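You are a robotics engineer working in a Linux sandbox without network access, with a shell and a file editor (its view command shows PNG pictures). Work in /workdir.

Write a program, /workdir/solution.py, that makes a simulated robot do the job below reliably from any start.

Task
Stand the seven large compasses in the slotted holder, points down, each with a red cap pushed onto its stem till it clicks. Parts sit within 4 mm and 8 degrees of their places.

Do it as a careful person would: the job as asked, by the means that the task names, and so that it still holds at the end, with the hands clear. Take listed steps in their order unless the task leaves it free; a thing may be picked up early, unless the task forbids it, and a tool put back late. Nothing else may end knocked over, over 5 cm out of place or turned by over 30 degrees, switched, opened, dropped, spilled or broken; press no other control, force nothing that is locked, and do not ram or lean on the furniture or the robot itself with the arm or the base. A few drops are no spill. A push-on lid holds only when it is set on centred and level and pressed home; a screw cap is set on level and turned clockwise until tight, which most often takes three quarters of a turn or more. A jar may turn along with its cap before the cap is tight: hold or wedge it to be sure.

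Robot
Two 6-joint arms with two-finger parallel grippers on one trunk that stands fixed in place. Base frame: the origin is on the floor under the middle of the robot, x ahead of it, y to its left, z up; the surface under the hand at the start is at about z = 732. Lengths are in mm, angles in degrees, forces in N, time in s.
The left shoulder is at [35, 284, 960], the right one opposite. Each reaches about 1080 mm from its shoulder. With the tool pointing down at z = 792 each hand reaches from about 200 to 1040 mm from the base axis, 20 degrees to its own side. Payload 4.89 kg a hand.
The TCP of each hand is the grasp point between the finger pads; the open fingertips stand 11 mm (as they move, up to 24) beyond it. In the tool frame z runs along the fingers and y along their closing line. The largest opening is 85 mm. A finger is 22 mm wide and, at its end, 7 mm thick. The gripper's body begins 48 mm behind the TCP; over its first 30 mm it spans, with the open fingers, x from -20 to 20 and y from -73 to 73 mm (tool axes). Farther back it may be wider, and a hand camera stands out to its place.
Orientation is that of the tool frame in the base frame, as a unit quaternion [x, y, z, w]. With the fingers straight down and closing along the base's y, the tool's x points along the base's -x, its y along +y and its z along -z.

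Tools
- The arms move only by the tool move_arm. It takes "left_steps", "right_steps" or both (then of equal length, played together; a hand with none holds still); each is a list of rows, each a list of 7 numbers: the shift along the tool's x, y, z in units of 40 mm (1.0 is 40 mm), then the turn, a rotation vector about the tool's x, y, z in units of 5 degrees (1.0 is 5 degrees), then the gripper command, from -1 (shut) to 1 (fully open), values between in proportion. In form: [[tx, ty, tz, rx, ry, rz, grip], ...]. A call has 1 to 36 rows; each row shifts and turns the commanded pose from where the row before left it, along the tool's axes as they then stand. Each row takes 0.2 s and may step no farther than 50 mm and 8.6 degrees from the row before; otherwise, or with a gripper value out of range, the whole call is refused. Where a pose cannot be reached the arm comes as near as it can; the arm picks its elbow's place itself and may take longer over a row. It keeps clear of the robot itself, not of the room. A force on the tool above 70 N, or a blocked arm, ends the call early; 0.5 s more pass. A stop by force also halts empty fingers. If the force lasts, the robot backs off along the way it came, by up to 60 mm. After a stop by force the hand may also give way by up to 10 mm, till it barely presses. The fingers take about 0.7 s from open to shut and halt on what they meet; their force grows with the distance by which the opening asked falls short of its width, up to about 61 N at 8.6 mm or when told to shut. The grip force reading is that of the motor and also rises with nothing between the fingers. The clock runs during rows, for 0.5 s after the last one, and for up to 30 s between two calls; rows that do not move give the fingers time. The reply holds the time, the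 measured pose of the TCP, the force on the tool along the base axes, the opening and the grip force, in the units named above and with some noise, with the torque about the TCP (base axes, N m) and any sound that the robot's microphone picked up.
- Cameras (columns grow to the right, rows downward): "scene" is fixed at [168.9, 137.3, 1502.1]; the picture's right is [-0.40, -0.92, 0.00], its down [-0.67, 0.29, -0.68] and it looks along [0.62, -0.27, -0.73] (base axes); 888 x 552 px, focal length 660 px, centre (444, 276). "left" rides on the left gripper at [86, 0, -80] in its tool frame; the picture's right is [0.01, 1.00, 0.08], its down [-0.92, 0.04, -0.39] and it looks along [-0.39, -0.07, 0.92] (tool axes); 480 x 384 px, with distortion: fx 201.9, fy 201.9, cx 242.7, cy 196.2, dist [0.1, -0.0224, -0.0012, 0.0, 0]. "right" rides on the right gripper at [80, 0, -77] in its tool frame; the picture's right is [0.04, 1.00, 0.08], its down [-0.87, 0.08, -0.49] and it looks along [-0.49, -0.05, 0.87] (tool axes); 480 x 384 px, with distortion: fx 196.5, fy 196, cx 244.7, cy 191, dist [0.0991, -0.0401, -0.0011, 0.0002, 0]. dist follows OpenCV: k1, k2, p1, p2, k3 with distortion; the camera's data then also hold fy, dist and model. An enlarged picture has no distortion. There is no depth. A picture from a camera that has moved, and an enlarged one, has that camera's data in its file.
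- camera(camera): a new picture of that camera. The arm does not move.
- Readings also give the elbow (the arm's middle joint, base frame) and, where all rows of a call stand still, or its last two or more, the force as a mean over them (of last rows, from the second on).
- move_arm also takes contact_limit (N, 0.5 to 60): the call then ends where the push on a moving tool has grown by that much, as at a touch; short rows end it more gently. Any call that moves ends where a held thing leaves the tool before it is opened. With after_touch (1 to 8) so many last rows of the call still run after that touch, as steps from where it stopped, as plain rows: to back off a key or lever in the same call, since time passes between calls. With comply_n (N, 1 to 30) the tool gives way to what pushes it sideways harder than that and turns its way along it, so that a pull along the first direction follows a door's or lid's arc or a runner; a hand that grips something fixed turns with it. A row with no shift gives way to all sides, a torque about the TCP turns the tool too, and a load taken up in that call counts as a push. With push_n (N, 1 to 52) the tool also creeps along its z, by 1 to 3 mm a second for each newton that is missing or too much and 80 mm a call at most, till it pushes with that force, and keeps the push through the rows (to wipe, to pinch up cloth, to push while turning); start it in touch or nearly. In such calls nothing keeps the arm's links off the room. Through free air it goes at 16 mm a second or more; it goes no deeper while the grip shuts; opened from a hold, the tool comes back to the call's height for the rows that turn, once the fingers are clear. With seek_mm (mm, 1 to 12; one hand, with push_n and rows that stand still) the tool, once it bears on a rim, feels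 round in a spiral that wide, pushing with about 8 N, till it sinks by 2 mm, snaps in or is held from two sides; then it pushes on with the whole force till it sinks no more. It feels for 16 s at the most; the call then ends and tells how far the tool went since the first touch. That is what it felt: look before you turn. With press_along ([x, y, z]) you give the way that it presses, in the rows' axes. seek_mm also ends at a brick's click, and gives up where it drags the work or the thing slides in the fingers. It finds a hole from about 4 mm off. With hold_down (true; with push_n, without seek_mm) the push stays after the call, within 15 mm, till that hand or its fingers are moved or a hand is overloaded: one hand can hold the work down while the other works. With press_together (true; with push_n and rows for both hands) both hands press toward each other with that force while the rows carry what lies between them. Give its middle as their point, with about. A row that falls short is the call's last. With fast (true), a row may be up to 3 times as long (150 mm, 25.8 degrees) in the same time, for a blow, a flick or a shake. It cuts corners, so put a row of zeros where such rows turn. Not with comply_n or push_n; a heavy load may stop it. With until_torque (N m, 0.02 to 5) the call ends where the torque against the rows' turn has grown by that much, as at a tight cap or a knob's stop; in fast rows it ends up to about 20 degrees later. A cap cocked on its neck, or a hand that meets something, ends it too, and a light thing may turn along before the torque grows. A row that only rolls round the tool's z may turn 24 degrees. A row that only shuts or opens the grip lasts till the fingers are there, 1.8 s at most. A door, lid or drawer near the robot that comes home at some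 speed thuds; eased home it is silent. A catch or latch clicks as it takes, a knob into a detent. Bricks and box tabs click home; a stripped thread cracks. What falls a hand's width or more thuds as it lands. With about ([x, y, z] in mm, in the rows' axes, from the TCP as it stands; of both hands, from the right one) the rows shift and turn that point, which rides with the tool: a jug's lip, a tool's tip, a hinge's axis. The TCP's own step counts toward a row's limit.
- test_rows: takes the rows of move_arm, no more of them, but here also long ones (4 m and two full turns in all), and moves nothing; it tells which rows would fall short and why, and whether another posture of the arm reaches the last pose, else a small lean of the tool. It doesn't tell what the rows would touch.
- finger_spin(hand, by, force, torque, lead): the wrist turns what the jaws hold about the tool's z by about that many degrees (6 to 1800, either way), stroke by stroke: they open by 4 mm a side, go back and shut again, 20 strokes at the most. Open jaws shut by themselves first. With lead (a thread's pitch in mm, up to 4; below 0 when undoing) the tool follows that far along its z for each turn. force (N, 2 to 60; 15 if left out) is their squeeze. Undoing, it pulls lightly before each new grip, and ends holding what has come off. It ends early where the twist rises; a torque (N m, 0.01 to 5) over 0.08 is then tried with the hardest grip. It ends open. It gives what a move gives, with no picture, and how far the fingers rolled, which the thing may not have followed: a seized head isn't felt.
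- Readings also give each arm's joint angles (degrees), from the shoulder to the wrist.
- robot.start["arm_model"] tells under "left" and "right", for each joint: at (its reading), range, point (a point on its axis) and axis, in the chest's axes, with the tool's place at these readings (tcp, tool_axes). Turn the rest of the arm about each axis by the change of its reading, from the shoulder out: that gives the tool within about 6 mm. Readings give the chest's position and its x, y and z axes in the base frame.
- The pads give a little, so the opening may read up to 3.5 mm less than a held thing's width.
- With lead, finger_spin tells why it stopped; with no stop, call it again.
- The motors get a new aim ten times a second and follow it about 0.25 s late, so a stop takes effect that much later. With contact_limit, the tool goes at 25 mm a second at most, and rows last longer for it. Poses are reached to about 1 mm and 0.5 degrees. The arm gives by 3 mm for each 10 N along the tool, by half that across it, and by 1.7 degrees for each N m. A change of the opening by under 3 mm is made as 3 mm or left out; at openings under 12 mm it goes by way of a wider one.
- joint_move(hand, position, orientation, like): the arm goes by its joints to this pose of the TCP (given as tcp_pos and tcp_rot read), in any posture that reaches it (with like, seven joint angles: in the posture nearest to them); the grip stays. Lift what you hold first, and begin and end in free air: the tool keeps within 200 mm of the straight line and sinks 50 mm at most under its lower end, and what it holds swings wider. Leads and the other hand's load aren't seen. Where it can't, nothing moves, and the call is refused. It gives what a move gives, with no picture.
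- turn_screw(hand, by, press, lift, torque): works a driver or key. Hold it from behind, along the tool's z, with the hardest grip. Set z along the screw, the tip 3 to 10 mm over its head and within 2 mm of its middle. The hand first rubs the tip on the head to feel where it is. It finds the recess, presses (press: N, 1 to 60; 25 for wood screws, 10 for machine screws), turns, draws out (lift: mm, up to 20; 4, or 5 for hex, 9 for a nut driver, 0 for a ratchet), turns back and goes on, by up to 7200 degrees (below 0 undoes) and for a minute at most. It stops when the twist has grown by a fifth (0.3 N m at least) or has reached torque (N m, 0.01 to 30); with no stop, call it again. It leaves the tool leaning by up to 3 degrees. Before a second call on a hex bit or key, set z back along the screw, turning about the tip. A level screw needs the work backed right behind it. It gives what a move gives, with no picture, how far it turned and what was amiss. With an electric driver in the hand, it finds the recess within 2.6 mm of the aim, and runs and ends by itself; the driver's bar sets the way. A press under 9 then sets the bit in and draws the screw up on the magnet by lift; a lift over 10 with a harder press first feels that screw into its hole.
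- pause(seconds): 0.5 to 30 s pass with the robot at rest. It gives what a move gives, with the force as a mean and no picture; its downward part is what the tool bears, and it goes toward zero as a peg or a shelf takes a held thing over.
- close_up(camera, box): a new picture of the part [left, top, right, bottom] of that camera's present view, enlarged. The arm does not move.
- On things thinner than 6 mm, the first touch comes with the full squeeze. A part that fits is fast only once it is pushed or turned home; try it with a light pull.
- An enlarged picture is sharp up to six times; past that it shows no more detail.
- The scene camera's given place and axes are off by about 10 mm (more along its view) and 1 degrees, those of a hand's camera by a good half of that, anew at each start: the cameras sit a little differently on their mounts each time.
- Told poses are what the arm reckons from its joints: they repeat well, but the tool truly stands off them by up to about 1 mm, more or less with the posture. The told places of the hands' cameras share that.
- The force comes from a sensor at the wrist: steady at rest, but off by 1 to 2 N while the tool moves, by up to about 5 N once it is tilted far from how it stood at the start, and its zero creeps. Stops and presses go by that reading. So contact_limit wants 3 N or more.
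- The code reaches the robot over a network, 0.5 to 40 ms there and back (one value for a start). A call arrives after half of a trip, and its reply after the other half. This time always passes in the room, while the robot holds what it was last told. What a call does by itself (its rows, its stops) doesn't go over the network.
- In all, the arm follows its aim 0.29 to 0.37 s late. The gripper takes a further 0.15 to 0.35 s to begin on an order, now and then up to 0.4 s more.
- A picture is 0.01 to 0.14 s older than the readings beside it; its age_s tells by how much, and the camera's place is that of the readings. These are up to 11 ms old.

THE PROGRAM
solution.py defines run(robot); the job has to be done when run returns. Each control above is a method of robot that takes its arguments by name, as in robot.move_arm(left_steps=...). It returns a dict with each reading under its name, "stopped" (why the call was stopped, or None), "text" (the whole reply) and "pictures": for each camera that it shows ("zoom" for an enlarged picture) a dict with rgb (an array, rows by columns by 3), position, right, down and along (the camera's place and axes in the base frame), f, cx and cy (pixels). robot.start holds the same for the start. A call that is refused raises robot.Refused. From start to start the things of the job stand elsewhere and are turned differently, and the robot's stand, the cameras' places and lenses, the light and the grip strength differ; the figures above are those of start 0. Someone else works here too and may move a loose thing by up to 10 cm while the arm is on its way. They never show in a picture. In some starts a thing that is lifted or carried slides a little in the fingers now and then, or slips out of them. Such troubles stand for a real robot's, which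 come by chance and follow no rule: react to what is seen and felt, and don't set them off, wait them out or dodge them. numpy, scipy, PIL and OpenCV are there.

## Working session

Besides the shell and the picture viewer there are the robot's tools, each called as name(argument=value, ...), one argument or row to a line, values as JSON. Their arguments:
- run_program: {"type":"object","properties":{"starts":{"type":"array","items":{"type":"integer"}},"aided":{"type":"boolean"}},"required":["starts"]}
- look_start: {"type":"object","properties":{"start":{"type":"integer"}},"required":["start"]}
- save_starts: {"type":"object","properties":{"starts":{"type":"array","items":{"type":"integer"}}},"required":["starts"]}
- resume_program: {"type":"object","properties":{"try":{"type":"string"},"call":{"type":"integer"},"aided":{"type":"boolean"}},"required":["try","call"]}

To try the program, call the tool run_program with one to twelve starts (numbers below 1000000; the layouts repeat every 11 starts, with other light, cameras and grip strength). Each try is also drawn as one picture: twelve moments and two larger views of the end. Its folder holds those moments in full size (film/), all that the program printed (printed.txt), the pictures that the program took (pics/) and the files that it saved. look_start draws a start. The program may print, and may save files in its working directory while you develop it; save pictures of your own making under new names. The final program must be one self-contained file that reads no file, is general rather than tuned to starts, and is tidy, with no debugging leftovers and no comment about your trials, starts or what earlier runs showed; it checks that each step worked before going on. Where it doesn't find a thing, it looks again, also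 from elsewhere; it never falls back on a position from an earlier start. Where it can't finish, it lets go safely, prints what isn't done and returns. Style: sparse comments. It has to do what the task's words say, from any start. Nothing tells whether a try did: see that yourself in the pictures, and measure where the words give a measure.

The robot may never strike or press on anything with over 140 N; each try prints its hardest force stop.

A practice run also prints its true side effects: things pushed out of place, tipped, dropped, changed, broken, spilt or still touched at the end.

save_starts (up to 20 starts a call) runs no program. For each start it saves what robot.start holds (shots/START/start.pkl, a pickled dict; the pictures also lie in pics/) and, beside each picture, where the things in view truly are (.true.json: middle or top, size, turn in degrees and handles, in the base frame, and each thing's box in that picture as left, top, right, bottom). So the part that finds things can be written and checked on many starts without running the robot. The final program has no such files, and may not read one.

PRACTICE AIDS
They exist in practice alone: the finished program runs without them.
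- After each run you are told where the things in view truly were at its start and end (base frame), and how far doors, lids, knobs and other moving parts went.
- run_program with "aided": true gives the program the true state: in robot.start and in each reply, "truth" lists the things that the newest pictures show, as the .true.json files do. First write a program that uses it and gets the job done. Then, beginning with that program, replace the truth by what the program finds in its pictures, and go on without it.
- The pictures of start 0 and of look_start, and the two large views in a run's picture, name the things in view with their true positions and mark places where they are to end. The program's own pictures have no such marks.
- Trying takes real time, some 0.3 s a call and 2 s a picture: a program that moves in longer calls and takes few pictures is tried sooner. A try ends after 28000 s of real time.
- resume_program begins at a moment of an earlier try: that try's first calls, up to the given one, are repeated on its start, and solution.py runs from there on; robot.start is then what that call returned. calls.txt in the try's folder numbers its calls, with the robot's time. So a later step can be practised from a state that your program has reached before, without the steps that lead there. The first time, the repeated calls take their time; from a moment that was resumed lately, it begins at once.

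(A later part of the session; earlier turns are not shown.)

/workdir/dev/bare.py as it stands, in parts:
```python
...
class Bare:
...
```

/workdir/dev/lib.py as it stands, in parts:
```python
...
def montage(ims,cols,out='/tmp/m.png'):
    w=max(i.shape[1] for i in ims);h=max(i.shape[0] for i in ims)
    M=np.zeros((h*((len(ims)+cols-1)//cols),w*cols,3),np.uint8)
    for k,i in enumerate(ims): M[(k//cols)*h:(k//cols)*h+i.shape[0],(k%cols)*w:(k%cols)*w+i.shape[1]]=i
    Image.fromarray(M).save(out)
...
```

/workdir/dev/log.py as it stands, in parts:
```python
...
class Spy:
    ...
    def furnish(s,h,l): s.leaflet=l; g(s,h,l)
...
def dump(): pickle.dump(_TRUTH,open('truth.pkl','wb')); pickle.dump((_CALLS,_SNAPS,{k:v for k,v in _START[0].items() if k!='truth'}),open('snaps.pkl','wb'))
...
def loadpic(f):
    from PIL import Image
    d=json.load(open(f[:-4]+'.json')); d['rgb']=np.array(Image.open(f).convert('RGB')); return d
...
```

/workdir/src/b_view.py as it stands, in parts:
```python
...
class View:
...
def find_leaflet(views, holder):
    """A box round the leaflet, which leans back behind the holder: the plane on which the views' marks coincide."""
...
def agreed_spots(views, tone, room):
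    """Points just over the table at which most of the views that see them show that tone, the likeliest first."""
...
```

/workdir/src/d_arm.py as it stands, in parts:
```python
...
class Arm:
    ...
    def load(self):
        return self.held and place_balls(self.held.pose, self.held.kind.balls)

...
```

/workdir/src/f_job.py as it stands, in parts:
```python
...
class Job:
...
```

```bash
cd /workdir && tail -150 runs/042_start52/calls.txt | awk '{print $1,$2,$NF}' | tr '\n' ';' | cut -c1-4000; echo; cat src/e_plan.py
```

```text
1025 1398.8 camera;1026 1399.3 close_up;1027 1399.3 close_up;1028 1400.2 close_up;1029 1400.3 close_up;1030 1400.3 close_up;1031 1401.8 move_arm;1032 1402.9 move_arm;1033 1404.0 move_arm;1034 1405.1 move_arm;1035 1409.1 move_arm;1036 1409.1 close_up;1037 1409.2 close_up;1038 1410.6 move_arm;1039 1410.6 close_up;1040 1410.6 close_up;1041 1412.1 move_arm;1042 1412.1 close_up;1043 1412.1 close_up;1044 1413.5 move_arm;1045 1413.6 close_up;1046 1413.6 close_up;1047 1418.2 move_arm;1048 1418.2 close_up;1049 1418.2 close_up;1050 1418.2 close_up;1051 1419.8 move_arm;1052 1419.8 close_up;1053 1419.8 close_up;1054 1419.8 close_up;1055 1422.0 move_arm;1056 1422.0 close_up;1057 1422.0 close_up;1058 1422.0 close_up;1059 1426.9 move_arm;1060 1428.0 move_arm;1061 1432.4 move_arm;1062 1433.5 move_arm;1063 1435.6 move_arm;1064 1435.6 camera;1065 1439.0 move_arm;1066 1439.1 camera;1067 1443.0 move_arm;1068 1443.0 camera;1069 1448.3 move_arm;1070 1448.3 camera;1071 1451.2 move_arm;1072 1451.2 camera;1073 1453.5 move_arm;1074 1453.5 camera;1075 1457.8 move_arm;1076 1457.8 camera;1077 1463.1 move_arm;1078 1463.1 camera;1079 1466.5 move_arm;1080 1466.5 camera;1081 1466.5 camera;1082 1467.0 close_up;1083 1467.0 close_up;1084 1468.0 close_up;1085 1468.0 close_up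;1086 1468.0 close_up;1087 1470.0 move_arm;1088 1471.1 move_arm;1089 1472.2 move_arm;1090 1473.3 move_arm;1091 1477.3 move_arm;1092 1477.3 close_up;1093 1477.4 close_up;1094 1478.8 move_arm;1095 1478.8 close_up;1096 1478.8 close_up;1097 1480.3 move_arm;1098 1480.3 close_up;1099 1480.3 close_up;1100 1481.8 move_arm;1101 1481.8 close_up;1102 1481.8 close_up;1103 1486.4 move_arm;1104 1486.4 close_up;1105 1486.4 close_up;1106 1486.4 close_up;1107 1487.9 move_arm;1108 1488.0 close_up;1109 1488.0 close_up;1110 1488.0 close_up;1111 1490.1 move_arm;1112 1490.1 close_up;1113 1490.1 close_up;1114 1490.1 close_up;1115 1495.0 move_arm;1116 1496.1 move_arm;1117 1500.5 move_arm;1118 1501.6 move_arm;1119 1504.4 move_arm;1120 1504.4 camera;1121 1506.5 move_arm;1122 1506.5 camera;1123 1510.0 move_arm;1124 1510.0 camera;1125 1513.2 move_arm;1126 1513.2 camera;1127 1515.5 move_arm;1128 1515.5 camera;1129 1518.4 move_arm;1130 1518.4 camera;1131 1522.5 move_arm;1132 1522.5 camera;1133 1527.6 move_arm;1134 1527.6 camera;1135 1530.6 move_arm;1136 1530.6 camera;1137 1530.6 camera;1138 1531.1 close_up;1139 1531.1 close_up;1140 1532.2 close_up;1141 1532.2 close_up;1142 1532.2 close_up;1143 1534.2 move_arm;1144 1535.3 move_arm;1145 1536.4 move_arm;1146 1537.5 move_arm;1147 1541.6 move_arm;1148 1541.6 close_up;1149 1541.6 close_up;1150 1543.1 move_arm;1151 1543.1 close_up;1152 1543.1 close_up;1153 1544.5 move_arm;1154 1544.5 close_up;1155 1544.6 close_up;1156 1546.0 move_arm;1157 1546.0 close_up;1158 1546.0 close_up;1159 1550.7 move_arm;1160 1550.7 close_up;1161 1550.7 close_up;1162 1550.7 close_up;1163 1552.2 move_arm;1164 1552.3 close_up;1165 1552.3 close_up;1166 1552.3 close_up;1167 1554.4 move_arm;1168 1554.5 close_up;1169 1554.5 close_up;1170 1554.5 close_up;1171 1559.3 move_arm;1172 1560.4 move_arm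;1173 1564.9 move_arm;1174 1566.0 move_arm;



# ---------------------------------------------------------------- things and grasps

@dataclasses.dataclass(frozen=True, eq=False)
class Kind:
    name: str
    tone: str
    shape: list  # what shows by its tone
    solid: list
    balls: np.ndarray
    top: float  # z of the upper end in its own frame
    width: float  # between the fingers
    hover: float  # height of its origin over the seat before it goes in
    rest: float  # the same once it is home
    fitting: list  # grasp styles for fitting it
    moving: list  # and for only moving it


COMPASSES = Kind("compass", "blue", HEAD, HEAD + LEGS,
                 np.vstack([row_of_balls((0, 0, -30), (0, 0, -54), 11, 3), row_of_balls((0, 0, -70), (0, 0, -149), 6, 9)]),
                 top=0.0, width=2 * STEM_RADIUS, hover=COMPASS_LENGTH - HEAD_LENGTH + 12, rest=0.0,
                 fitting=list(itertools.product((12, 20, 28, 38, 48), range(-36, 37, 9), [None])),
                 moving=list(itertools.product((-36, -24, -12, -6, 0, 12, 30), range(-35, 36, 5), (0, 180))))
CAPS = Kind("cap", "red", CAP, CAP, row_of_balls((0, 0, -6), (0, 0, 6), CAP_RADIUS, 3),
            top=CAP_LENGTH / 2, width=2 * CAP_RADIUS, hover=CAP_LENGTH / 2 + 10, rest=-7.0,
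            fitting=list(itertools.product((0, 12, 25, 38, 48), range(-36, 37, 12), [None])),
            moving=list(itertools.product((-40, -20, 0, 20, 40), (-25, 0, 25), (0, 90, 180, 270))))


@dataclasses.dataclass(eq=False)
class Thing:
    kind: Kind
    pose: np.ndarray
    views: list = dataclasses.field(default_factory=list)
    mouth: float = 0.0  # how sure it is that a cap's mouth is toward -z

    @property
    def middle(self):
        return apply(self.pose, self.kind.shape[-1][1].mean(0))

    @property
    def ends(self):
        return apply(self.pose, [(0, 0, self.kind.top), (0, 0, self.kind.solid[-1][1][:, 2].min())])


@dataclasses.dataclass(eq=False)
class Held:
    kind: Kind
    pose: np.ndarray  # in the tool frame
    source: np.ndarray  # the tool's pose when it was taken


@dataclasses.dataclass(eq=False)
class Grasp:
    arm: Arm
    tool: np.ndarray
    inward: np.ndarray  # the way along which the fingers come down round the thing
    depth: float  # how far they then reach past its axis
    opening: int
    style: tuple  # lean, roll and swivel
    cost: float
    crowded: np.ndarray  # slots whose compasses would be in the way

    @property
    def ready(self):
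        return moved(self.tool, -14 * self.inward - 30 * self.tool[:3, 2])


@dataclasses.dataclass(eq=False)
class Step:
    thing: Thing
    grasp: Grasp
    slot: int
    cost: float
    crowded: frozenset  # slots that have to be empty still
    direct: bool  # else the thing is first laid on the table and taken anew


def indices(mask):
    return frozenset(np.flatnonzero(mask))


def lying(kind, middle, yaw, pitch=0.0, roll=0.0):
    """A pose with the kind's middle at that point and its axis along yaw and pitch."""
    return frame(middle, heading(yaw, pitch), heading(yaw + 90)) @ turn(UP, roll) @ pose(p=-kind.shape[-1][1].mean(0))


def upright(T):
    """The nearest pose to T whose z axis points up."""
    axis = np.cross(T[:3, 2], UP)
    return pose(turn(unit(axis), angle(T[:3, 2], UP))[:3, :3] @ T[:3, :3], T[:3, 3])


def mouth(cap):
    return apply(cap, -CAP_LENGTH / 2 * UP)


def gripped(hold):
    """A cap's pose in the tool, squared up with the pads: its x axis along their closing line."""
    return frame(hold[:3, 3], hold[:3, 2] * [1, 0, 1], EY)


def swung(hold, degrees):
    """A pose in the tool, turned about the ends of the pads."""
    pivot = pose(p=(fingertip(6) - 4) * UP)
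    return pivot @ turn(EY, degrees) @ inv(pivot) @ hold


def under_fingers(lean):
    """The pose in the tool of a cap on whose top the shut fingers bear, pointing down by that angle."""
    up = -heading(0, lean)
    return frame([7 * (lean < 90), 0, fingertip(0) - 4] - (4 + CAP_LENGTH / 2) * up, up, EY)


class Relief:
    """A height map, a cell to the millimetre, of what lies round the upper end of a thing."""

    REACH = 60

    def __init__(self, thing, others, table):
        n = 2 * self.REACH + 1
        self.corner = thing.ends[0, :2] - self.REACH
        self.height = np.zeros((n, n), np.float32)
        x, y = np.meshgrid(*(self.corner[:, None] + np.arange(n)))
        wood, bare, pegs = np.zeros((3, n, n), bool)
        for view in thing.views:
            grid = np.stack([x, y, np.full(x.shape, table + BOARD_HEIGHT)], -1)
            uv = view.project(grid)
            unseen = ~view.sees(grid) | view.hidden(grid.reshape(-1, 3)).reshape(n, n)
            coloured = (sample(view.tones["red"], uv) > 0.09) | (sample(view.tones["blue"], uv) > 0.07)
            shown = ~unseen & ~ndimage.binary_dilation(coloured)
            timber = shown & (sample(view.tones["wood"], uv) > 0.075)
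            wood, bare = wood | timber, bare | (shown & ~timber)
            if thing.kind is CAPS:
                grey = shown & ~timber
                specks = ndimage.binary_opening(grey, np.ones((2, 2)))
                specks &= ~ndimage.binary_propagation(ndimage.binary_opening(grey, np.ones((7, 7))) | unseen, mask=grey)
                pegs |= specks & (ndimage.uniform_filter(timber * 1.0, 11) > 0.3)
        board = ndimage.binary_closing(ndimage.binary_opening(wood & ~bare, np.ones((3, 3))), np.ones((7, 7)))
        self.height[board] = BOARD_HEIGHT
        self.height[pegs] = PEG_HEIGHT
        if thing.kind is CAPS:
            cells = np.dstack([x, y, np.full(x.shape, thing.middle[2])])
            across, _, along = apply(inv(thing.pose), cells).transpose(2, 0, 1)
            sides = [(abs(along) < 7) & (abs(across - out) < 4) for out in (-8, 8)]
            floor = thing.ends[:, 2].min() - CAP_RADIUS * norm(thing.pose[:2, 2])
            raised = floor > table + BOARD_HEIGHT / 2 or all(board[side].sum() > 2 * bare[side].sum() for side in sides)
            table = floor - BOARD_HEIGHT * raised
        for other in others:
            for _, corners in other.kind.solid:
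                points = apply(other.pose, corners)
                mask = np.zeros((n, n), np.uint8)
                cv2.fillConvexPoly(mask, np.int32(np.round(points[hull(points[:, :2]), :2] - self.corner)), 1)
                self.height = np.maximum(self.height, mask * np.float32(points[:, 2].max() - table))
        self.height = cv2.dilate(self.height, np.ones((3, 3))) + table

    def clearance(self, points):
        i, j = np.int32(np.clip(np.round(points[..., :2] - self.corner), 0, 2 * self.REACH)).T
        return (points[..., 2] - self.height[j, i].T).min(-1)


@functools.lru_cache(None)
def finger_skin(opening, width):
    """Points on the ends of the fingers all along their way from that opening to that width."""
    tip = fingertip(opening)
    rim = [(s * (7 + 4 * np.sin(a)), tip - 4 + 4 * np.cos(a)) for s in (-1, 1) for a in np.radians([0, 30, 60, 90])]
    rim += [(x, tip) for x in (-3.5, 0, 3.5)] + [(s * 11, tip - back) for s in (-1, 1) for back in (8, 12, 17, 24, 32)]
    points = [(x, s * y, z) for x, z in rim for s in (-1, 1) for y in np.arange(opening / 2 + 7.5, width / 2, -2.3)]
    points += [(x, s * (opening / 2 + out), tip - back) for x in (-7, 0, 7) for s in (-1, 1)
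               for out, back in ((10.5, 5), (14, 9), (14, 16), (14, 25))]
    return np.array(points)


def grasp_pose(thing, style, opening):
    """The tool's pose with the fingers just level with the thing's axis, and the way in.

    The hand leans toward the upper end, rolls about the thing's axis and swivels about the way in.
    A swivel of None is the grasp for fitting the thing, which keeps to its upper end.
    """
    lean, roll, swivel = style
    axis = thing.pose[:3, 2]
    down = -UP if abs(axis[2]) < 0.95 else EX if thing.kind is CAPS else -thing.pose[:3, 1]
    if thing.kind is COMPASSES and swivel:
        tool, inward = grasp_pose(thing, (lean, roll, 0), opening)
        return tool @ turn(UP, swivel), inward
    if thing.kind is CAPS and swivel is not None:
        at, corner = 0, -7 * np.sign(lean)
    elif lean < 0:
        at, corner = thing.kind.top - 10, 7
    else:
        at, corner = thing.kind.top - np.clip(0.3 * (lean - 20), -6, 6 if thing.kind is COMPASSES else lean / 12), -7
    if swivel is None:
        base = frame(apply(thing.pose, at * UP), down - axis * (axis @ down), -axis) @ turn(EX, roll)
    else:
        base = frame(apply(thing.pose, at * UP), -UP, -axis + 0.01 * EX) @ turn(UP, swivel) @ turn(EX, roll)
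    return base @ pose(p=-4 * UP) @ turn(EY, lean) @ pose(p=[-corner, 0, 4 - fingertip(opening)]), base[:3, 2]


class Planner:
    """Finds grasps and ways of fitting that keep so many millimetres and degrees to spare."""

    def __init__(self, room, arms, margin):
        self.room, self.arms, self.margin = room, arms, margin

    def rate(self, arm, poses, opening, load=None, low=False):
        """The cost of working at these poses and the slots that have to be empty for it; None if it can't be done."""
        cost, crowded = 0.0, np.zeros(COUNT, bool)
        joints = [arm.chain.solve(T) for T in poses]
        if any(q is None for q in joints) or np.ptp(joints, axis=0).max() > 60:
            return None
        for q in joints:
            gap, pegs = self.room.gaps(arm, q, opening, load, low)
            if min(gap, arm.chain.slack(q)) < self.margin:
                return None
            crowded |= pegs < 1 + self.margin
            cost = max(cost, max(0, 1 - gap / 25) * 3 + max(0, 1 - arm.chain.slack(q) / 18) * 5)
        return cost, crowded

    def grasps(self, thing, relief, styles, arms=None):
        kind, found = thing.kind, []
        depths = np.arange(8.0, -2.6, -0.5)
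        for style in styles:
            lean, roll, swivel = style
            across = np.radians(swivel or 0) * (abs(thing.pose[2, 2]) < 0.8)
            if roll and abs(np.sin(across)) > 0.5:
                continue
            width = round(kind.width * abs(np.cos(across)) + CAP_LENGTH * abs(np.sin(across)))
            spare, least = (0.4, 2.0 if swivel is None else 0.5 - 3.1 * abs(np.sin(across))) if kind is CAPS else (1.2, 2.5)
            choices = []
            for opening in (width + 11, max(width + 6, 13)):
                level, inward = grasp_pose(thing, style, opening)
                skin = apply(level, finger_skin(opening, width))
                free = depths[relief.clearance(skin + depths[:, None, None] * inward) >= spare]
                if len(free) and free[0] >= least + self.margin / 6:
                    choices.append((max(0, 6 - free[0]) + (opening < width + 11) * 0.8, free[0], opening, level))
            if not choices:
                continue
            cost, depth, opening, level = min(choices, key=lambda c: c[0])
            cost += abs(lean - (38 if swivel is None else 0)) / 10 + abs(roll) / 12
            for arm in arms or self.arms:
                grasp = Grasp(arm, moved(level, depth * inward), inward, depth, opening, style, cost, None)
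                rating = self.rate(arm, [grasp.tool, grasp.ready], opening, low=True)
                if rating and not (rating[1] & self.room.filled).any():
                    grasp.cost, grasp.crowded = cost + rating[0], rating[1]
                    found.append(grasp)
        return sorted(found, key=lambda g: g.cost)

    def layings(self, arm, spots, slots):
        """Tool poses that lay the held thing level on the bare table, so that it can be taken to one of the slots."""
        kind, hold = arm.held.kind, arm.held.pose
        leans = [frame(np.zeros(3), -UP, -EX) @ turn(EY, a) for a in sorted(range(-50, 51, 2), key=abs)]
        level = min(leans, key=lambda T: max(0.02 + 0.3 * abs(hold[1, 2]), abs((T @ hold)[2, 2])))
        corners = np.vstack([finger_skin(arm.span + 12, arm.span), *(apply(hold, c) for _, c in kind.solid)])
        level = moved(level, -flat(apply(level @ hold, kind.top * UP)) - apply(level, corners)[:, 2].min() * UP)
        roomy = spots[::6, ::6].reshape(-1, 4)
        roomy = sorted(roomy[roomy[:, 3] > 24], key=lambda s: norm(s[:3] - arm.pose[:3, 3]) - 6 * min(s[3], 50))
        for spot, yaw in itertools.product(roomy[:300], sorted(range(-150, 181, 30), key=abs)):
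            T = moved(turn(UP, yaw) @ level, spot[:3])
            thing = Thing(kind, T @ hold)
            cells = (np.linspace(*thing.ends, 9)[:, :2] - spots[0, 0, :2]) / (spots[1, 1, :2] - spots[0, 0, :2])
            rating = ndimage.map_coordinates(spots[..., 3], cells.T, order=1).min() > 22 and self.rate(
                arm, [T, moved(T, 42 * UP)], arm.span + 12, arm.load, low=True)
            if rating and rating[0] < 2 and not (rating[1] & self.room.filled).any():
                bearing = np.degrees(np.arctan2(*thing.pose[1::-1, 2]))
                thing.pose = lying(kind, flat(thing.middle) + (spot[2] + 5.5) * UP, bearing)
                grasps = self.grasps(thing, Relief(thing, [], spot[2]), [style for style in kind.fitting if style[1] == 0])
                if any(self.fittings(thing, [g for g in grasps if g.cost < 5], [slot]) for slot in slots):
                    yield T

    def tilted(self, home):
        """The pose of a cap that is about to be hung on its stem."""
        return pose(turn(self.room.holder[:3, 0], HOOK_TILT)[:3, :3] @ home[:3, :3], home[:3, 3] + 15 * UP)

    def seatings(self, arm, kind, hold, slot, step=12):
        """Ways to fit a thing that sits in the tool as hold, the best first: cost, crowded slots, its pose when home."""
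        found = []
        for yaw in (0, 180) if kind is COMPASSES else range(0, 360, step):
            home = self.room.seat(slot) @ turn(UP, yaw) @ pose(p=[0, 0, kind.rest])
            tool = home @ inv(hold)
            toward = -unit(flat(tool[:3, 2])) @ self.room.holder[:3, 1]
            if toward < 0.2 and tool[2, 2] > -0.9:
                continue
            rating = self.rate(arm, [tool, moved(tool, (kind.hover - kind.rest + 6) * UP)], 20)
            if rating:
                rating[1][slot] = False
                if not (rating[1] & self.room.filled).any():
                    cramped = kind is CAPS and not self.rate(arm, [self.tilted(home) @ inv(hold)], 20)
                    found.append((rating[0] + 1 - toward + 5 * cramped, rating[1], home))
        return sorted(found, key=lambda f: f[0])

    def handy(self, slot):
        """Whether the slot can be filled with a compass that is taken from the bare table."""
        compass = Thing(COMPASSES, lying(COMPASSES, np.zeros(3), 0))
        holds = [inv(grasp_pose(compass, (lean, 0, None), 16)[0]) @ compass.pose for lean in (20, 38, 48)]
        return any(self.seatings(arm, COMPASSES, hold, slot) for arm in self.arms for hold in holds)

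    def fittings(self, thing, grasps, slots):
        """The steps that take the thing straight to one of the slots."""
        steps = []
        for slot in slots:
            found = []
            for grasp in grasps:
                if not any(s.cost <= grasp.cost + 1 and s.crowded <= indices(grasp.crowded) for s in found):
                    hold = inv(grasp.tool) @ thing.pose
                    found += [Step(thing, grasp, slot, grasp.cost + cost, indices(grasp.crowded | crowded), True)
                              for cost, crowded, _ in self.seatings(grasp.arm, thing.kind, hold, slot, 24)[:1]]
            steps += found
        return steps


def first_step(steps):
    """The step that, with those that can still follow it, gets the most things to their slots at the least cost."""
    table = {}
    for step in sorted(steps, key=lambda s: s.cost):
        table.setdefault((step.thing, step.slot), []).append(step)

    @functools.lru_cache(None)
    def best(left, used):
        choices = [(1000 * len(left), None)]
        for (thing, slot), rows in table.items():
            step = thing in left and slot not in used and next((s for s in rows if not s.crowded & used), None)
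            if step:
                choices.append((step.cost * (1 + len(left) / 100) + best(left - {thing}, used | {slot})[0], step))
        return min(choices, key=lambda c: c[0])

    return best(frozenset(step.thing for step in steps), frozenset())[1]
```

```bash
cd /workdir && cat dev/lib.py | head -70; cat dev/plantest.py | head -60; cat build.sh final.sh; sed -n 1,40p src/a_base.py
```

```text
import glob,json,os,sys,time,pickle
from PIL import Image
for f in sorted(glob.glob('/workdir/src/*.py')): exec(compile(open(f).read(),f,'exec'))
np.set_printoptions(precision=2,suppress=True,linewidth=170)
def loadpic(f):
    d=json.load(open(f[:-4]+'.json')); d['rgb']=np.array(Image.open(f).convert('RGB')); return d
exec(open("/workdir/dev/log.py").read()); _OFF[0]=True
def montage(ims,cols,out='/tmp/m.png'):
    w=max(i.shape[1] for i in ims);h=max(i.shape[0] for i in ims)
    M=np.zeros((h*((len(ims)+cols-1)//cols),w*cols,3),np.uint8)
    for k,i in enumerate(ims): M[(k//cols)*h:(k//cols)*h+i.shape[0],(k%cols)*w:(k%cols)*w+i.shape[1]]=i
    Image.fromarray(M).save(out)
def ortho(v,o,a,b,ra,rb,s,g=5,gain=1):
    A,B=np.meshgrid(np.arange(ra[0],ra[1],1/s),np.arange(rb[0],rb[1],1/s))
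    im=np.clip(sample(v.rgb,v.project(o+A[...,None]*a+B[...,None]*b))*float(gain),0,255).astype(np.uint8)
    for x in range(int(np.ceil(ra[0]/g))*g,int(ra[1]),g):
        for y in range(int(np.ceil(rb[0]/g))*g,int(rb[1]),g):
            cv2.drawMarker(im,(int(round((x-ra[0])*s)),int(round((y-rb[0])*s))),(255,0,255) if y else (255,255,0),cv2.MARKER_CROSS,4)
        if x%(2*g)==0: cv2.putText(im,str(x),(int((x-ra[0])*s)-8,10),0,0.35,(255,255,0))
    return im
def cams_of(tag):
    ms,table,H=pickle.load(open(f'/workdir/dev/cal{tag}.pkl','rb')); cs=[]
    for n,(m,w) in zip(('left','right','scene'),ms):
        c=Camera(n);c.mount=m;c.white=w;cs.append(c)
    return (*cs,table,H)
def tri(obs):
    A=np.zeros((3,3));b=np.zeros(3)
    for v,uv in obs:
        d=v.rays(uv);M=np.eye(3)-np.outer(d,d);A+=M;b+=M@v.eye
    return np.linalg.solve(A,b)
def overlay(v,items,gain=1.3):
    im=np.clip(v.rgb*float(gain),0,255).astype(np.uint8)
    for shape,T in items:
        p,n,t=outline(shape,T,v)
        for x,y in np.round(v.project(apply(T,p))).astype(int): im[y,x]=(0,255,0)
    return im
def cal_of(fn):
    ms,H=pickle.load(open(fn,'rb'))[:2]; cs={}
    for n,(m,w) in zip(('scene','right','left'),ms):
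        c=Camera(n);c.mount=m;c.white=w;cs[n]=c
    return cs,H
def bracket_of(shot,name):
    st=pickle.load(open(f'/workdir/shots/{shot}/start.pkl','rb'))
    return inv(pose(Rotation.from_quat(st[name+'_tcp_rot']).as_matrix(),st[name+'_tcp_pos']))@View(Camera(name),st['pictures'][name]).told
def bearings(run,n=11):
    fn=f'/tmp/bear_{run}.pkl'
    cs={k:Camera(k) for k in('scene','left','right')}
    fs=[f for f in sorted(glob.glob(f'/workdir/runs/{run}/pics/*.png')) if 'zoom' not in f and '/000_' not in f][:n]
    views=[View(cs[f[:-4].split('_')[-1]],loadpic(f)) for f in fs]
    for c in cs.values(): balance(c,[v for v in views if v.camera is c],732)
    table,tracks=calibrate(views,732); H=find_holder(views,table)[1]
    front=np.mean([t[0][2] for _,t in tracks],0)-H[:3,3]; H=H@turn(UP,180*(front@H[:3,1]<0))
    return views,table,H
def pics_at(run,call,n=3):
    """picture files of the last n picture calls up to that call number"""
    L=[l.split() for l in open(f'/workdir/runs/{run}/calls.txt') if l[0].isdigit() or l.strip()[0].isdigit()]
    idx=[int(l[0]) for l in L if l[-1] in('camera','close_up')]
    fs=sorted([f for f in glob.glob(f'/workdir/runs/{run}/pics/*.png') if '/000_' not in f],key=lambda f:int(os.path.basename(f).split('_')[0]))
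    return [f for i,f in zip(idx,fs) if i<=call][-n:]
exec(open('/workdir/dev/lib.py').read())
def setup(k):
    rec=Record(('021' if k in(0,1,2,4) else '023')+f'_start{k}'); return rec.job(rec.at(0,'fit_one'),full=True)[0]
if __name__=='__main__':
  for k in map(int,sys.argv[1:]):
    j=setup(k); out=[f'== {k}']; t0=time.time(); _OFF[0]=2
    for t in j.loose(CAPS): t.pose=j.settle(CAPS,t.pose,t.views)[0]
    def take(t,g,lift=0):
        j.things=[x for x in j.things if x is not t]; j.tried.append((t.middle,g.tool)); out.append("PASS"*(lift>0)); g.arm.held=Held(t.kind,inv(g.tool)@t.pose,g.tool); out.append('| %d:%s%s %.1f'%(t.middle[0],g.arm.name[0],str(g.style).replace(', None','').replace(' ',''),g.cost))
        g.arm.readings.update({g.arm.name+'_tcp_pos':g.tool[:3,3],g.arm.name+'_grip_width':t.kind.width}); return True
    def stand(arm,slot):
        out.append('s%d %.1f'%(slot,j.planner.seatings(arm,arm.held.kind,arm.held.pose,slot)[0][0]))
        (j.room.filled if arm.held.kind is COMPASSES else j.capped)[slot]=True; arm.held=None
    def put_down(arm):
        t1=time.time(); T=next(j.wary.layings(arm,bare_spots(j.overview,j.room,j.things),j.wanting(arm.held.kind)),None)
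        if T is None: raise Setback('no laying')
        t=Thing(arm.held.kind,T@arm.held.pose); yaw=np.degrees(np.arctan2(*t.pose[1::-1,2])); t.pose=lying(t.kind,flat(t.middle)+(j.room.table+(6 if t.kind is COMPASSES else 4.5))*UP,yaw)
        out.append('LAY %d,%d,%d (%ds)'%(*t.ends[0,:2],yaw,time.time()-t1)); j.things.append(t); arm.held=None
    j.take,j.stand,j.cap_on,j.put_down,j.find_mouth=take,stand,stand,put_down,lambda c:True
    j.travel=Arm.jaws=lambda *a:0
    for kind in (COMPASSES,CAPS):
      try:
        for _ in range(16*(kind.name in os.environ['K'])):
            if j.loose(kind) and not j.fit_one(kind): raise Setback("none")
      except Setback as e: out.append('\n  STUCK %s '%e+_f([t.middle.round() for t in j.loose(kind)]))
      j.room.filled[:]=True; j.things=j.loose(CAPS); j.room.litter=18; out.append('\n  ')
    print(' '.join(out),'t',round(time.time()-t0))
#!/bin/bash
cd /workdir; cat src/*.py dev/log.py dev/${1:-full}.py > solution.py; python -m pyflakes solution.py 2>/dev/null | head; python -c "import ast;ast.parse(open('solution.py').read())"
#!/bin/bash
cd /workdir; cat src/*.py | grep -v -E '^\s*(log|keep)\(' > solution.py; python -c "import ast;ast.parse(open('solution.py').read())"; grep -n -E "\b(log|keep)\(|true_yaw|traceback|truth|open\(" solution.py | grep -v np.log; wc solution.py
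"""Stand seven compasses in the slotted holder and push a red cap onto each stem."""
import copy
import dataclasses
import functools
import itertools

import cv2
import numpy as np
from scipy import ndimage
from scipy.optimize import least_squares
from scipy.spatial.distance import cdist
from scipy.spatial.transform import Rotation

EX, EY, UP = np.eye(3)
COUNT = 7
OPEN = 85.0
TABLE_GUESS = 732.0
WORK_X, WORK_Y = (230, 1230), (-660, 660)
LEVEL = {"red": 5.0, "blue": 20.0}
AREA = {"red": (50, 330), "blue": (250, 1150)}
PITCH, HOLDER_HEIGHT = 45.0, 106.5
STEM_RADIUS, HEAD_LENGTH, COMPASS_LENGTH = 2.25, 61.0, 155.0
RIVET_X, RIVET_Y, RIVET_Z = 4.2, 6.0, -55.2
CAP_RADIUS, CAP_LENGTH = 4.5, 21.0
LEAFLET_WIDTH, LEAFLET_LEAN = 390.0, 30.0
BOARD_HEIGHT, PEG_HEIGHT, LITTER_HEIGHT, UNSEEN_HEIGHT = 6.0, 11.0, 28.0, 300.0
# Where a hand's camera goes for an overview, on its own side: place, point looked at, turn of the picture.
TOUR = (((500, 200, 460), (680, 100), 0), ((750, 150, 450), (850, 50), 0), ((820, 300, 430), (750, 50), -100),
        ((380, 20, 430), (750, 100), 20))
STEM_PLAY = np.array([12.0, 8.2, 0.0])  # how far a stem sways along its slot and across it
HOOK_TILT, HOOK_FORCE, HOOK_REACH = 14.0, 9.0, 15.0
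TOUCH, PRESS_FORCE = 3.5, 60.0
PATIENCE = 4
TRAVEL_GAP = 18.0
JOINT_REACH = np.array([15, 14, 9, 5, 4.5, 2.5])  # mm that the hand moves for a degree of each joint


# ---------------------------------------------------------------- geometry

def norm(v):
```

```bash
cd /workdir && cat src/c2_room.py
```

```text
# ---------------------------------------------------------------- clearance and paths

def fingertip(opening):
    """How far the fingertips stand beyond the TCP; the fingers swing on parallel links."""
    return np.sqrt(57.0 ** 2 - (opening / 2 - 6.3) ** 2) - 33.0


def row_of_balls(a, b, radius, count):
    return np.c_[np.linspace(a, b, count), np.full(count, radius)]


def place_balls(T, balls):
    return np.c_[apply(T, balls[:, :3]), balls[:, 3]]


@functools.lru_cache(None)
def hand_balls(opening):
    """Spheres that cover the fingers, and the rest of the gripper with its camera, in the tool frame."""
    tip, y = fingertip(opening), opening / 2
    fingers = [row_of_balls((x, s * (y + out), tip - back), (x, s * (y + out), tip - 36), radius, 6)
               for s in (-1, 1) for x, out, back, radius in ((-6.5, 4, 4, 5), (6.5, 4, 4, 5), (0, 8, 9, 7))]
    body = [row_of_balls((0, 0, -110), (0, 0, -140), 40, 2), row_of_balls((45, 0, -122), (65, 0, -112), 11, 2),
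            row_of_balls((85, 0, -96), (85, 0, -96), 28, 1)]
    for s in (-1, 1):
        body += [row_of_balls((0, s * (y + 16), tip - 50), (0, s * 56, -82), 16, 5),
                 row_of_balls((0, s * 15, -78), (0, s * 25, -90), 29, 2),
                 row_of_balls((-41, s * 10, -90), (-41, s * 10, -120), 18, 3)]
        body += [row_of_balls((x, s * (y + 9), tip - 48), (x, s * 13, -70), 10, 5) for x in (-11, 11)]
    return np.vstack(fingers), np.vstack(body)


def finger_boxes(T, opening):
    tip, y = fingertip(opening), opening / 2
    return [(T, (-x, s * (y - 1.2), tip - 45), (x, s * (y + out), tip - back))
            for s in (-1, 1) for x, out, back in ((12, 8.5, 2), (9, 8.5, -1), (8.5, 15, 4))]


def ball_gap(a, b):
    return (cdist(a[:, :3], b[:, :3]) - a[:, 3:] - b[:, 3]).min()


def balls_hide(balls, eye, points):
    rays, lengths = unit(points - eye), norm(points - eye)
    to, hidden = balls[:, :3] - eye, []
    for part in np.array_split(np.arange(len(points)), len(points) // 2000 + 1):
        along = rays[part] @ to.T
        nearest = np.clip(along, 0, lengths[part, None])
        hidden.append(np.any(nearest * (2 * along - nearest) > norm(to) ** 2 - balls[:, 3] ** 2, 1))
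    return np.concatenate(hidden)


class Room:
    """What the arms have to keep clear of. The holder's frame lies on its top, with y toward the front."""

    def __init__(self):
        self.filled = np.zeros(COUNT, bool)
        self.forget()

    def forget(self):
        self.table, self.holder, self.litter = TABLE_GUESS, None, UNSEEN_HEIGHT
        self.solid = self.scenery = self.pegs = Boxes([])

    def furnish(self, holder, leaflet):
        self.holder, self.table, self.litter = holder, holder[2, 3] - HOLDER_HEIGHT, LITTER_HEIGHT
        wood = [(holder, (-170, -16, -26), (170, 16, -0.5))]
        wood += [(holder, (s * 152, -16, -HOLDER_HEIGHT), (s * 170, 16, -20)) for s in (-1, 1)]
        wall = (holder, (-500, -900, -200), (500, -280, 900))
        self.scenery = Boxes(wood + [leaflet])
        self.solid = Boxes(wood + [leaflet, wall])
        self.pegs = Boxes([(holder, (x - 11, -6, 0), (x + 11, 6, HEAD_LENGTH + 5)) for x in SLOT_X])

    def seat(self, slot):
        """The pose of a compass that stands in this slot."""
        return self.holder @ pose(p=[SLOT_X[slot], 0, HEAD_LENGTH])

    def standing(self, target):
        """The compasses that stand in the holder, but for one at the target."""
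        seats = [self.seat(slot) for slot in np.flatnonzero(self.filled)]
        return Boxes([(seat, *box) for seat in seats if norm((seat[:3, 3] - target) * [1, 1, 0.2]) > 20
                      for box in (((-11, -6, -HEAD_LENGTH), (11, 6, -22)), ((-6, -6, -22), (6, 6, 8)),
                                  ((-6, -3, -145), (6, 3, -85)))])

    def screens(self, target):
        return [self.scenery.hide, self.standing(target).hide]

    def gaps(self, arm, q, opening, load=None, low=False):
        """The gap between the arm and the room, and those to the places of the standing compasses.

        With low, the fingers and their knuckles may go down among the things on the table.
        """
        T = arm.chain.forward(q)
        links = arm.chain.balls(q)
        fingers, body = (place_balls(T, balls) for balls in hand_balls(opening))
        if load is not None:
            fingers = np.vstack([fingers, place_balls(T, load)])
        whole = np.vstack([links + [0, 0, 0, 8], body, fingers])
        high = whole[:-len(fingers)] if low else whole
        high = high + np.outer(low * (norm(high[:, :3] - T[:3, 3]) < 55), [0, 0, 12, 0])
        gap = min((high[:, 2] - high[:, 3])[12:].min() - self.table - self.litter, (body[:, 0] - body[:, 3]).min() - 170,
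                  ball_gap(whole[len(links):], links[:22]) - 8, *self.solid.distance(whole[3:]))
        return gap, self.pegs.distance(whole)

    def gap(self, arm, q, opening, load=None, low=False):
        gap, pegs = self.gaps(arm, q, opening, load, low)
        return min([gap, *pegs[self.filled[:len(pegs)]]])

    def route(self, arm, goal, other):
        """Joint waypoints to the pose goal, clear of the room and of the spheres other; None if there are none."""
        start, end = arm.joints, arm.chain.solve(goal)
        if end is None:
            return None

        def gap(q):
            return min(self.gap(arm, q, arm.span, arm.load), ball_gap(arm.balls(q), other) - 25)

        spare = gap(start), gap(end)
        if spare[1] < -1:
            return None

        def clear(a, b):
            line = np.linspace(a, b, int(np.abs((b - a) * JOINT_REACH).sum() / 12) + 2)[1:]
            for q in (*line[::-5], *line):
                near = [g - 1.5 + np.abs((q - e) * JOINT_REACH).max() / 8 for g, e in zip(spare, (start, end))]
                if gap(q) < min(TRAVEL_GAP, *near):
                    return False
            return True

        def raised(T, shift):
            return arm.chain.solve(moved(T, shift))

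        here = arm.pose
        ways = [[]]
        for height in (40, 90, 160, 250):
            for back in (0, 0.4):
                a, b = (raised(T, height * (UP - back * unit(flat(T[:3, 3] - arm.chain.base)))) for T in (here, goal))
                ways += [[a], [b], [a, b], [a, arm.home_joints, b]]
        random = np.random.default_rng(0)
        ways += [[(start + end) / 2 + random.normal(0, [12, 15, 20, 30, 25, 30]) - [0, 12, 0, 0, 0, 0]] for _ in range(60)]
        ways = [[start, *way, end] for way in ways if all(q is not None and arm.chain.slack(q) >= 0 for q in way)]
        for way in sorted(ways, key=lambda way: norm(np.diff(way, axis=0) * JOINT_REACH).sum()):
            if all(clear(a, b) for a, b in zip(way, way[1:])):
                return way
        return None
```

```bash
cd /workdir && cat src/d_arm.py; sed -n 70,140p dev/lib.py; cat dev/log.py | head -80; ls dev
```

```text
# ---------------------------------------------------------------- the robot

class Eye(Camera):
    """A camera that takes pictures; arm is the arm it rides on, if any."""

    def __init__(self, robot, name, arm=None):
        super().__init__(name)
        self.robot, self.arm = robot, arm
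        self.first = View(self, robot.start["pictures"][name])
        self.bracket = inv(arm.pose) @ self.first.told if arm else None

    def preview(self, tool=None):
        """The view's geometry, now or with the tool at that pose."""
        view = copy.copy(self.first)
        if self.arm:
            view.told = (self.arm.pose if tool is None else tool) @ self.bracket
        return view

    def wide(self):
        return View(self, self.robot.camera(camera=self.name)["pictures"][self.name])

    def zoom(self, points, margin=4.0):
        """An enlarged picture that holds these points and that many millimetres around them."""
        view = self.preview()
        points = np.reshape(points, (-1, 3))
        uv = view.project(points)
        extent = np.ptp(uv, axis=0) + 2 * margin * view.scale(points).max()
        half = view.size * np.clip((extent / view.size).max(), 1 / 6, 1) / 2
        middle = np.clip((uv.min(0) + uv.max(0)) / 2, half, view.size - half)
        box = [int(round(v)) for v in (*(middle - half), *(middle + half))]
        return View(self, self.robot.close_up(camera=self.name, box=box)["pictures"]["zoom"])


class Arm:
    def __init__(self, robot, name, readings):
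        self.robot, self.name, self.readings = robot, name, readings
        self.chain = Chain(robot.start["arm_model"][name], robot.start["chest position"])
        self.eye = Eye(robot, name, self)
        self.opening, self.held, self.exit = OPEN, None, []
        self.parks = [frame([x, out * self.chain.base[1], TABLE_GUESS + z], -UP, -EX)
                      for x, out, z in ((430, 0.72, 390), (380, 1.6, 420), (600, 0.9, 520), (330, 1.1, 600))]
        self.home = self.parks[0]
        self.home_joints = self.chain.solve(self.home)

    def _read(self, key):
        return np.array(self.readings[f"{self.name}_{key}"], float)

    @property
    def pose(self):
        return pose(Rotation.from_quat(self._read("tcp_rot")).as_matrix(), self._read("tcp_pos"))

    @property
    def joints(self):
        return np.delete(self._read("joint angles"), 2)

    @property
    def width(self):
        return float(self._read("grip_width"))

    @property
    def force(self):
        return self._read("wrist_force")

    @property
    def span(self):
        return round(max(self.width, 0))

    @property
    def load(self):
        return self.held and place_balls(self.held.pose, self.held.kind.balls)

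    def balls(self, q=None):
        q = self.joints if q is None else q
        hand = [*hand_balls(self.span)] + ([] if self.load is None else [self.load])
        return np.vstack([self.chain.balls(q), place_balls(self.chain.forward(q), np.vstack(hand))])

    def screens(self, eye, tool=None, opening=None):
        """Tests for what the arm hides from that eye, now or with its tool at that pose."""
        q, tool = (self.joints, self.pose) if tool is None else (self.chain.solve(tool), tool)
        opening = self.span if opening is None else opening
        balls = np.vstack([self.chain.balls(q), place_balls(tool, hand_balls(opening)[1])]) * [1, 1, 1, 0.92]
        balls = balls[norm(balls[:, :3] - eye) > balls[:, 3] + 12]
        return [functools.partial(balls_hide, balls), Boxes(finger_boxes(tool, opening)).hide]

    def aims(self, place, target):
        """Tool poses, with their joint angles, that put the camera at place with target in its picture; handiest first."""
        z = unit(target - place)
        level, back = frame(place, z, np.cross(UP + 0.01 * EX, z)), inv(self.eye.bracket @ self.eye.mount)
        found, now = [], self.joints
        for roll, (tip, pan) in itertools.product(range(0, 360, 30), ((-14, 0), (-30, 0), (-16, 28), (-16, -28))):
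            T = level @ turn(UP, roll) @ turn(EX, tip) @ turn(EY, pan) @ back
            q = self.chain.solve(T)
            if q is not None and T[2, 2] < 0.1:
                found.append((norm(q - now) + abs(pan) + abs(tip) - 3 * min(self.chain.slack(q), 20), T, q))
        return [(T, q) for _, T, q in sorted(found, key=lambda f: f[0])]

    def _play(self, steps, **options):
        grip = 2 * self.opening / OPEN - 1
        rows = [[float(x) for x in (*(v[:3] / 40), *(v[3:] / 5), grip)] for v in steps]
        reply = self.robot.move_arm(**{f"{self.name}_steps": rows}, **options)
        self.readings.update(reply)
        return reply

    def follow(self, poses, **options):
        for i in range(0, len(poses), 36):
            part = [self.pose] + poses[i:i + 36]
            reply = self._play([untwist(inv(a) @ b) for a, b in zip(part, part[1:])], **options)
            if reply["stopped"]:
                break
        return reply

    def line(self, goal, mm=20.0, degrees=5.0, **options):
        return self.follow(straight(self.pose, goal, mm, degrees) + [goal], **options)

    def sweep(self, way, goal):
        """Follow joint waypoints to the pose goal."""
        poses = [self.pose]
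        for a, b in zip(way, way[1:]):
            for q in np.linspace(a, b, int(np.abs((b - a) * JOINT_REACH).sum() / 4) + 2)[1:]:
                T = self.chain.forward(q)
                step = untwist(inv(poses[-1]) @ T)
                if norm(step[:3]) > 28 or norm(step[3:]) > 6.3:
                    poses.append(T)
        return self.follow(poses[1:] + [goal, goal])

    def steer(self, poses, mm=1.0, degrees=1.5):
        """Take the commanded pose, which under load lies beyond the measured one, from the first pose to the last."""
        poses = poses[:1] + through(poses, mm, degrees) + poses[-1:]
        return self._play([untwist(inv(a) @ b) for a, b in zip(poses, poses[1:])])

    def nudge(self, by):
        return self.steer([self.pose, moved(self.pose, by)], 20)

    def jaws(self, opening):
        self.opening = opening
        return self._play(np.zeros((2, 6)))

import time, pickle, traceback, glob, os, json
np.set_printoptions(precision=2,suppress=True,linewidth=250)
_N=[0,0,time.time(),0]
_CALLS={}; _TRUTH={}; _SNAPS=[]; _OFF=[False]
def _f(x):
    if isinstance(x,(float,np.floating)): return '%.2f'%x if abs(x)<100 else '%.0f'%x
    if isinstance(x,(list,tuple)): return '['+' '.join(_f(y) for y in x)+']'
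    if isinstance(x,np.ndarray): return _f(x.tolist())
    return str(x)
def log(*a):
    if _OFF[0]: return _OFF[0]==2 or print(*[_f(x) for x in a])
    with open('log.txt','a') as f: print('c%d %ds'%(_N[0],_N[3]),*[_f(x) for x in a],file=f)
def _plain(r): return {k:v for k,v in r.items() if k not in('pictures','arm_model','text','truth')}
class Spy:
    def __init__(s,robot): s._r=robot; s.start=robot.start; s.Refused=robot.Refused; s.now=_plain(robot.start)
    def __getattr__(s,k):
        def call(**kw):
            r=getattr(s._r,k)(**kw); _N[0]+=1
            _N[3]=r.get('time_s',_N[3]); s.now.update(_plain(r))
            if r.get('truth'): _TRUTH[_N[0]]=r['truth']
            if k in('camera','close_up'): _CALLS[_N[0]]=(k,kw.get('camera'),dict(s.now))
            extra=[l for l in r['text'].split('\n') if not l.startswith(('left','right','chest','time','taken')) and 'times; it has' not in l and 'as much as was asked' not in l]
            if extra: log('   TEXT',extra)
            return r
        return call
def keep(views,items):
    from PIL import Image
    ims=[]
    for v in views:
        im=np.clip(v.rgb*1.3,0,255).astype(np.uint8)
        for shape,T in items:
            p,n,t=outline(shape,T,v)
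            for x,y in np.round(v.project(apply(T,p))).astype(int): im[y,x]=(0,255,0)
        if im.shape[0]!=384:
            im=im[84:468,204:684] if v.f[0]>3500 else cv2.resize(im,(618,384),interpolation=cv2.INTER_AREA)[:,69:549]
        ims.append(im)
    if ims and _OFF[0]!=2: Image.fromarray(np.hstack(ims)).save(('/tmp/' if _OFF[0] else '')+'k%04d.jpg'%_N[0],quality=90)
_KINDS={'compass':COMPASSES,'cap':CAPS}
def _wrap():
    f=View.__init__
    def init(s,c,p): f(s,c,p); s.n=_N[0]
    View.__init__=init; Eye._view=lambda s,p:View(s,p)
    g=Room.furnish
    def furnish(s,h,l): s.leaflet=l; g(s,h,l)
    Room.furnish=furnish
    def snap(name):
        m=getattr(Job,name)
        def w(j,*a):
            if not _OFF[0]:
                enc=lambda x:('arm',j.arms.index(x)) if isinstance(x,Arm) else ('kind',x.name) if isinstance(x,Kind) else (('thing',j.things.index(x)) if x in j.things else ('free',(x.kind.name,x.pose))) if isinstance(x,Thing) else ('views',[v.n for v in x]) if isinstance(x,list) else ('v',x)
                _SNAPS.append(copy.deepcopy(dict(name=name,n=_N[0],args=[enc(x) for x in a],now=_plain(j.arms[0].readings),cal=[(e.mount,e.white) for e in j.eyes],
                  holder=j.room.holder,leaflet=j.room.leaflet,filled=j.room.filled,capped=j.capped,clicked=j.clicked,litter=j.room.litter,tried=j.tried,
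                  arms=[(x.opening,x.exit,x.held and (x.held.kind.name,x.held.pose,x.held.source)) for x in j.arms],overview=[v.n for v in j.overview],
                  things=[(t.kind.name,t.pose,[(v.n,v.shift) for v in t.views],t.mouth) for t in j.things])))
            return m(j,*a)
        setattr(Job,name,w)
    for name in 'sight_cap sight_compass glance inspect refresh identify fit_one put_down bring work cap_on stand press_home'.split(): snap(name)
_wrap()
def true_near(p,name='compass'):
    L=[t for n in sorted(_TRUTH)[-3:] for t in _TRUTH[n] if name in t['name']]
    return min(L[::-1],key=lambda t:round(norm(flat(np.array(t['centre'])-p))/10)) if L else None
def true_yaw(job,slot):
    t=true_near(job.room.seat(slot)[:3,3]); H=job.room.holder
    return t and (t['yaw']-np.degrees(np.arctan2(H[1,0],H[0,0]))+90)%180-90
def dump(): pickle.dump(_TRUTH,open('truth.pkl','wb')); pickle.dump((_CALLS,_SNAPS,{k:v for k,v in _START[0].items() if k!='truth'}),open('snaps.pkl','wb'))
_START=[None]
def loadpic(f):
    from PIL import Image
    d=json.load(open(f[:-4]+'.json')); d['rgb']=np.array(Image.open(f).convert('RGB')); return d
class Record:
    def __init__(s,run):
        s.calls,s.snaps,s.start=pickle.load(open(f'/workdir/runs/{run}/snaps.pkl','rb'))
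        fs=sorted([f for f in glob.glob(f'/workdir/runs/{run}/pics/*.png') if '/000_' not in f],key=lambda f:int(os.path.basename(f).split('_')[0]))
        s.files=dict(zip(sorted(s.calls),fs)); s.n=0
    class Refused(Exception): pass
    def close_up(s,camera,box):
        n=s.n+1
        while n in s.calls:
            if s.calls[n][1]==camera: _N[0]=n; return {'pictures':{'zoom':loadpic(s.files[n])}}
bare.py
cal0.pkl
caltest.py
ed.py
exp1.py
exp10.py
exp11.py
exp12.py
exp2.py
exp3.py
exp4.py
exp5.py
exp6.py
exp7.py
exp8.py
exp9.py
expbase.py
final_v1.py
final_v2.py
full.py
glance.py
lib.py
log.py
mont.py
plantest.py
press.py
spin.py
spineval.py
spinset.py
spinset2.py
src_ctx2
src_ctx3
src_ctx4
src_ctx5
src_ctx6
src_ctx7
sum.sh
survey.py
yawstat.py
```

save_starts(
  starts=[52],
)

```text
shots/52: start.pkl, pics/000_scene.true.json, pics/000_right.true.json, pics/000_left.true.json
```

```bash
cd /workdir && cat > dev/t52.py <<'E'
exec(open('/workdir/dev/bare.py').read())
b=Bare('042_start52')
class R:
    start=pickle.load(open('/workdir/shots/52/start.pkl','rb'))
    class Refused(Exception): pass
j=Job(R)
for e in j.eyes: e.mount=b.cams[e.name].mount; e.white=b.cams[e.name].white
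wide=[n for n in b.files if b.kind[n]=='camera']
def wv(n):
    f=b.files[n]; name=f[:-4].split('_')[-1]
    return View({e.name:e for e in j.eyes}[name],loadpic(f))
v0=[wv(n) for n in wide[:11]]
leaf=find_leaflet(v0,b.room.holder)
j.room.furnish(b.room.holder,leaf)
pickle.dump(([(e.mount,e.white) for e in j.eyes],b.room.holder,leaf),open('/tmp/j52.pkl','wb'))
vs=[wv(n) for n in wide if 1119<n<1138]
for v in vs: v.screens=[j.room.scenery.hide]
print(j.room.holder,j.room.table)
print(agreed_spots(vs,'blue',j.room))
montage([loadpic(b.files[n])['rgb'] for n in (1138,1139,1082,1083)],2)
for n in (1138,1139): print(b.files[n], loadpic(b.files[n])['position'])
E
python dev/t52.py
```

```text
[[  0.03  -1.    -0.   953.71]
 [  1.     0.03   0.   -33.15]
 [ -0.    -0.     1.   828.13]
 [  0.     0.     0.     1.  ]] 721.6269052155435
[array([840.  , 335.  , 728.63]), array([820.  , 325.  , 740.63]), array([850.  , 315.  , 728.63])]
/workdir/runs/042_start52/pics/1194_zoom.png [351.5, -297.8, 1202.0]
/workdir/runs/042_start52/pics/1195_zoom.png [346.4, 305.1, 1198.8]
```

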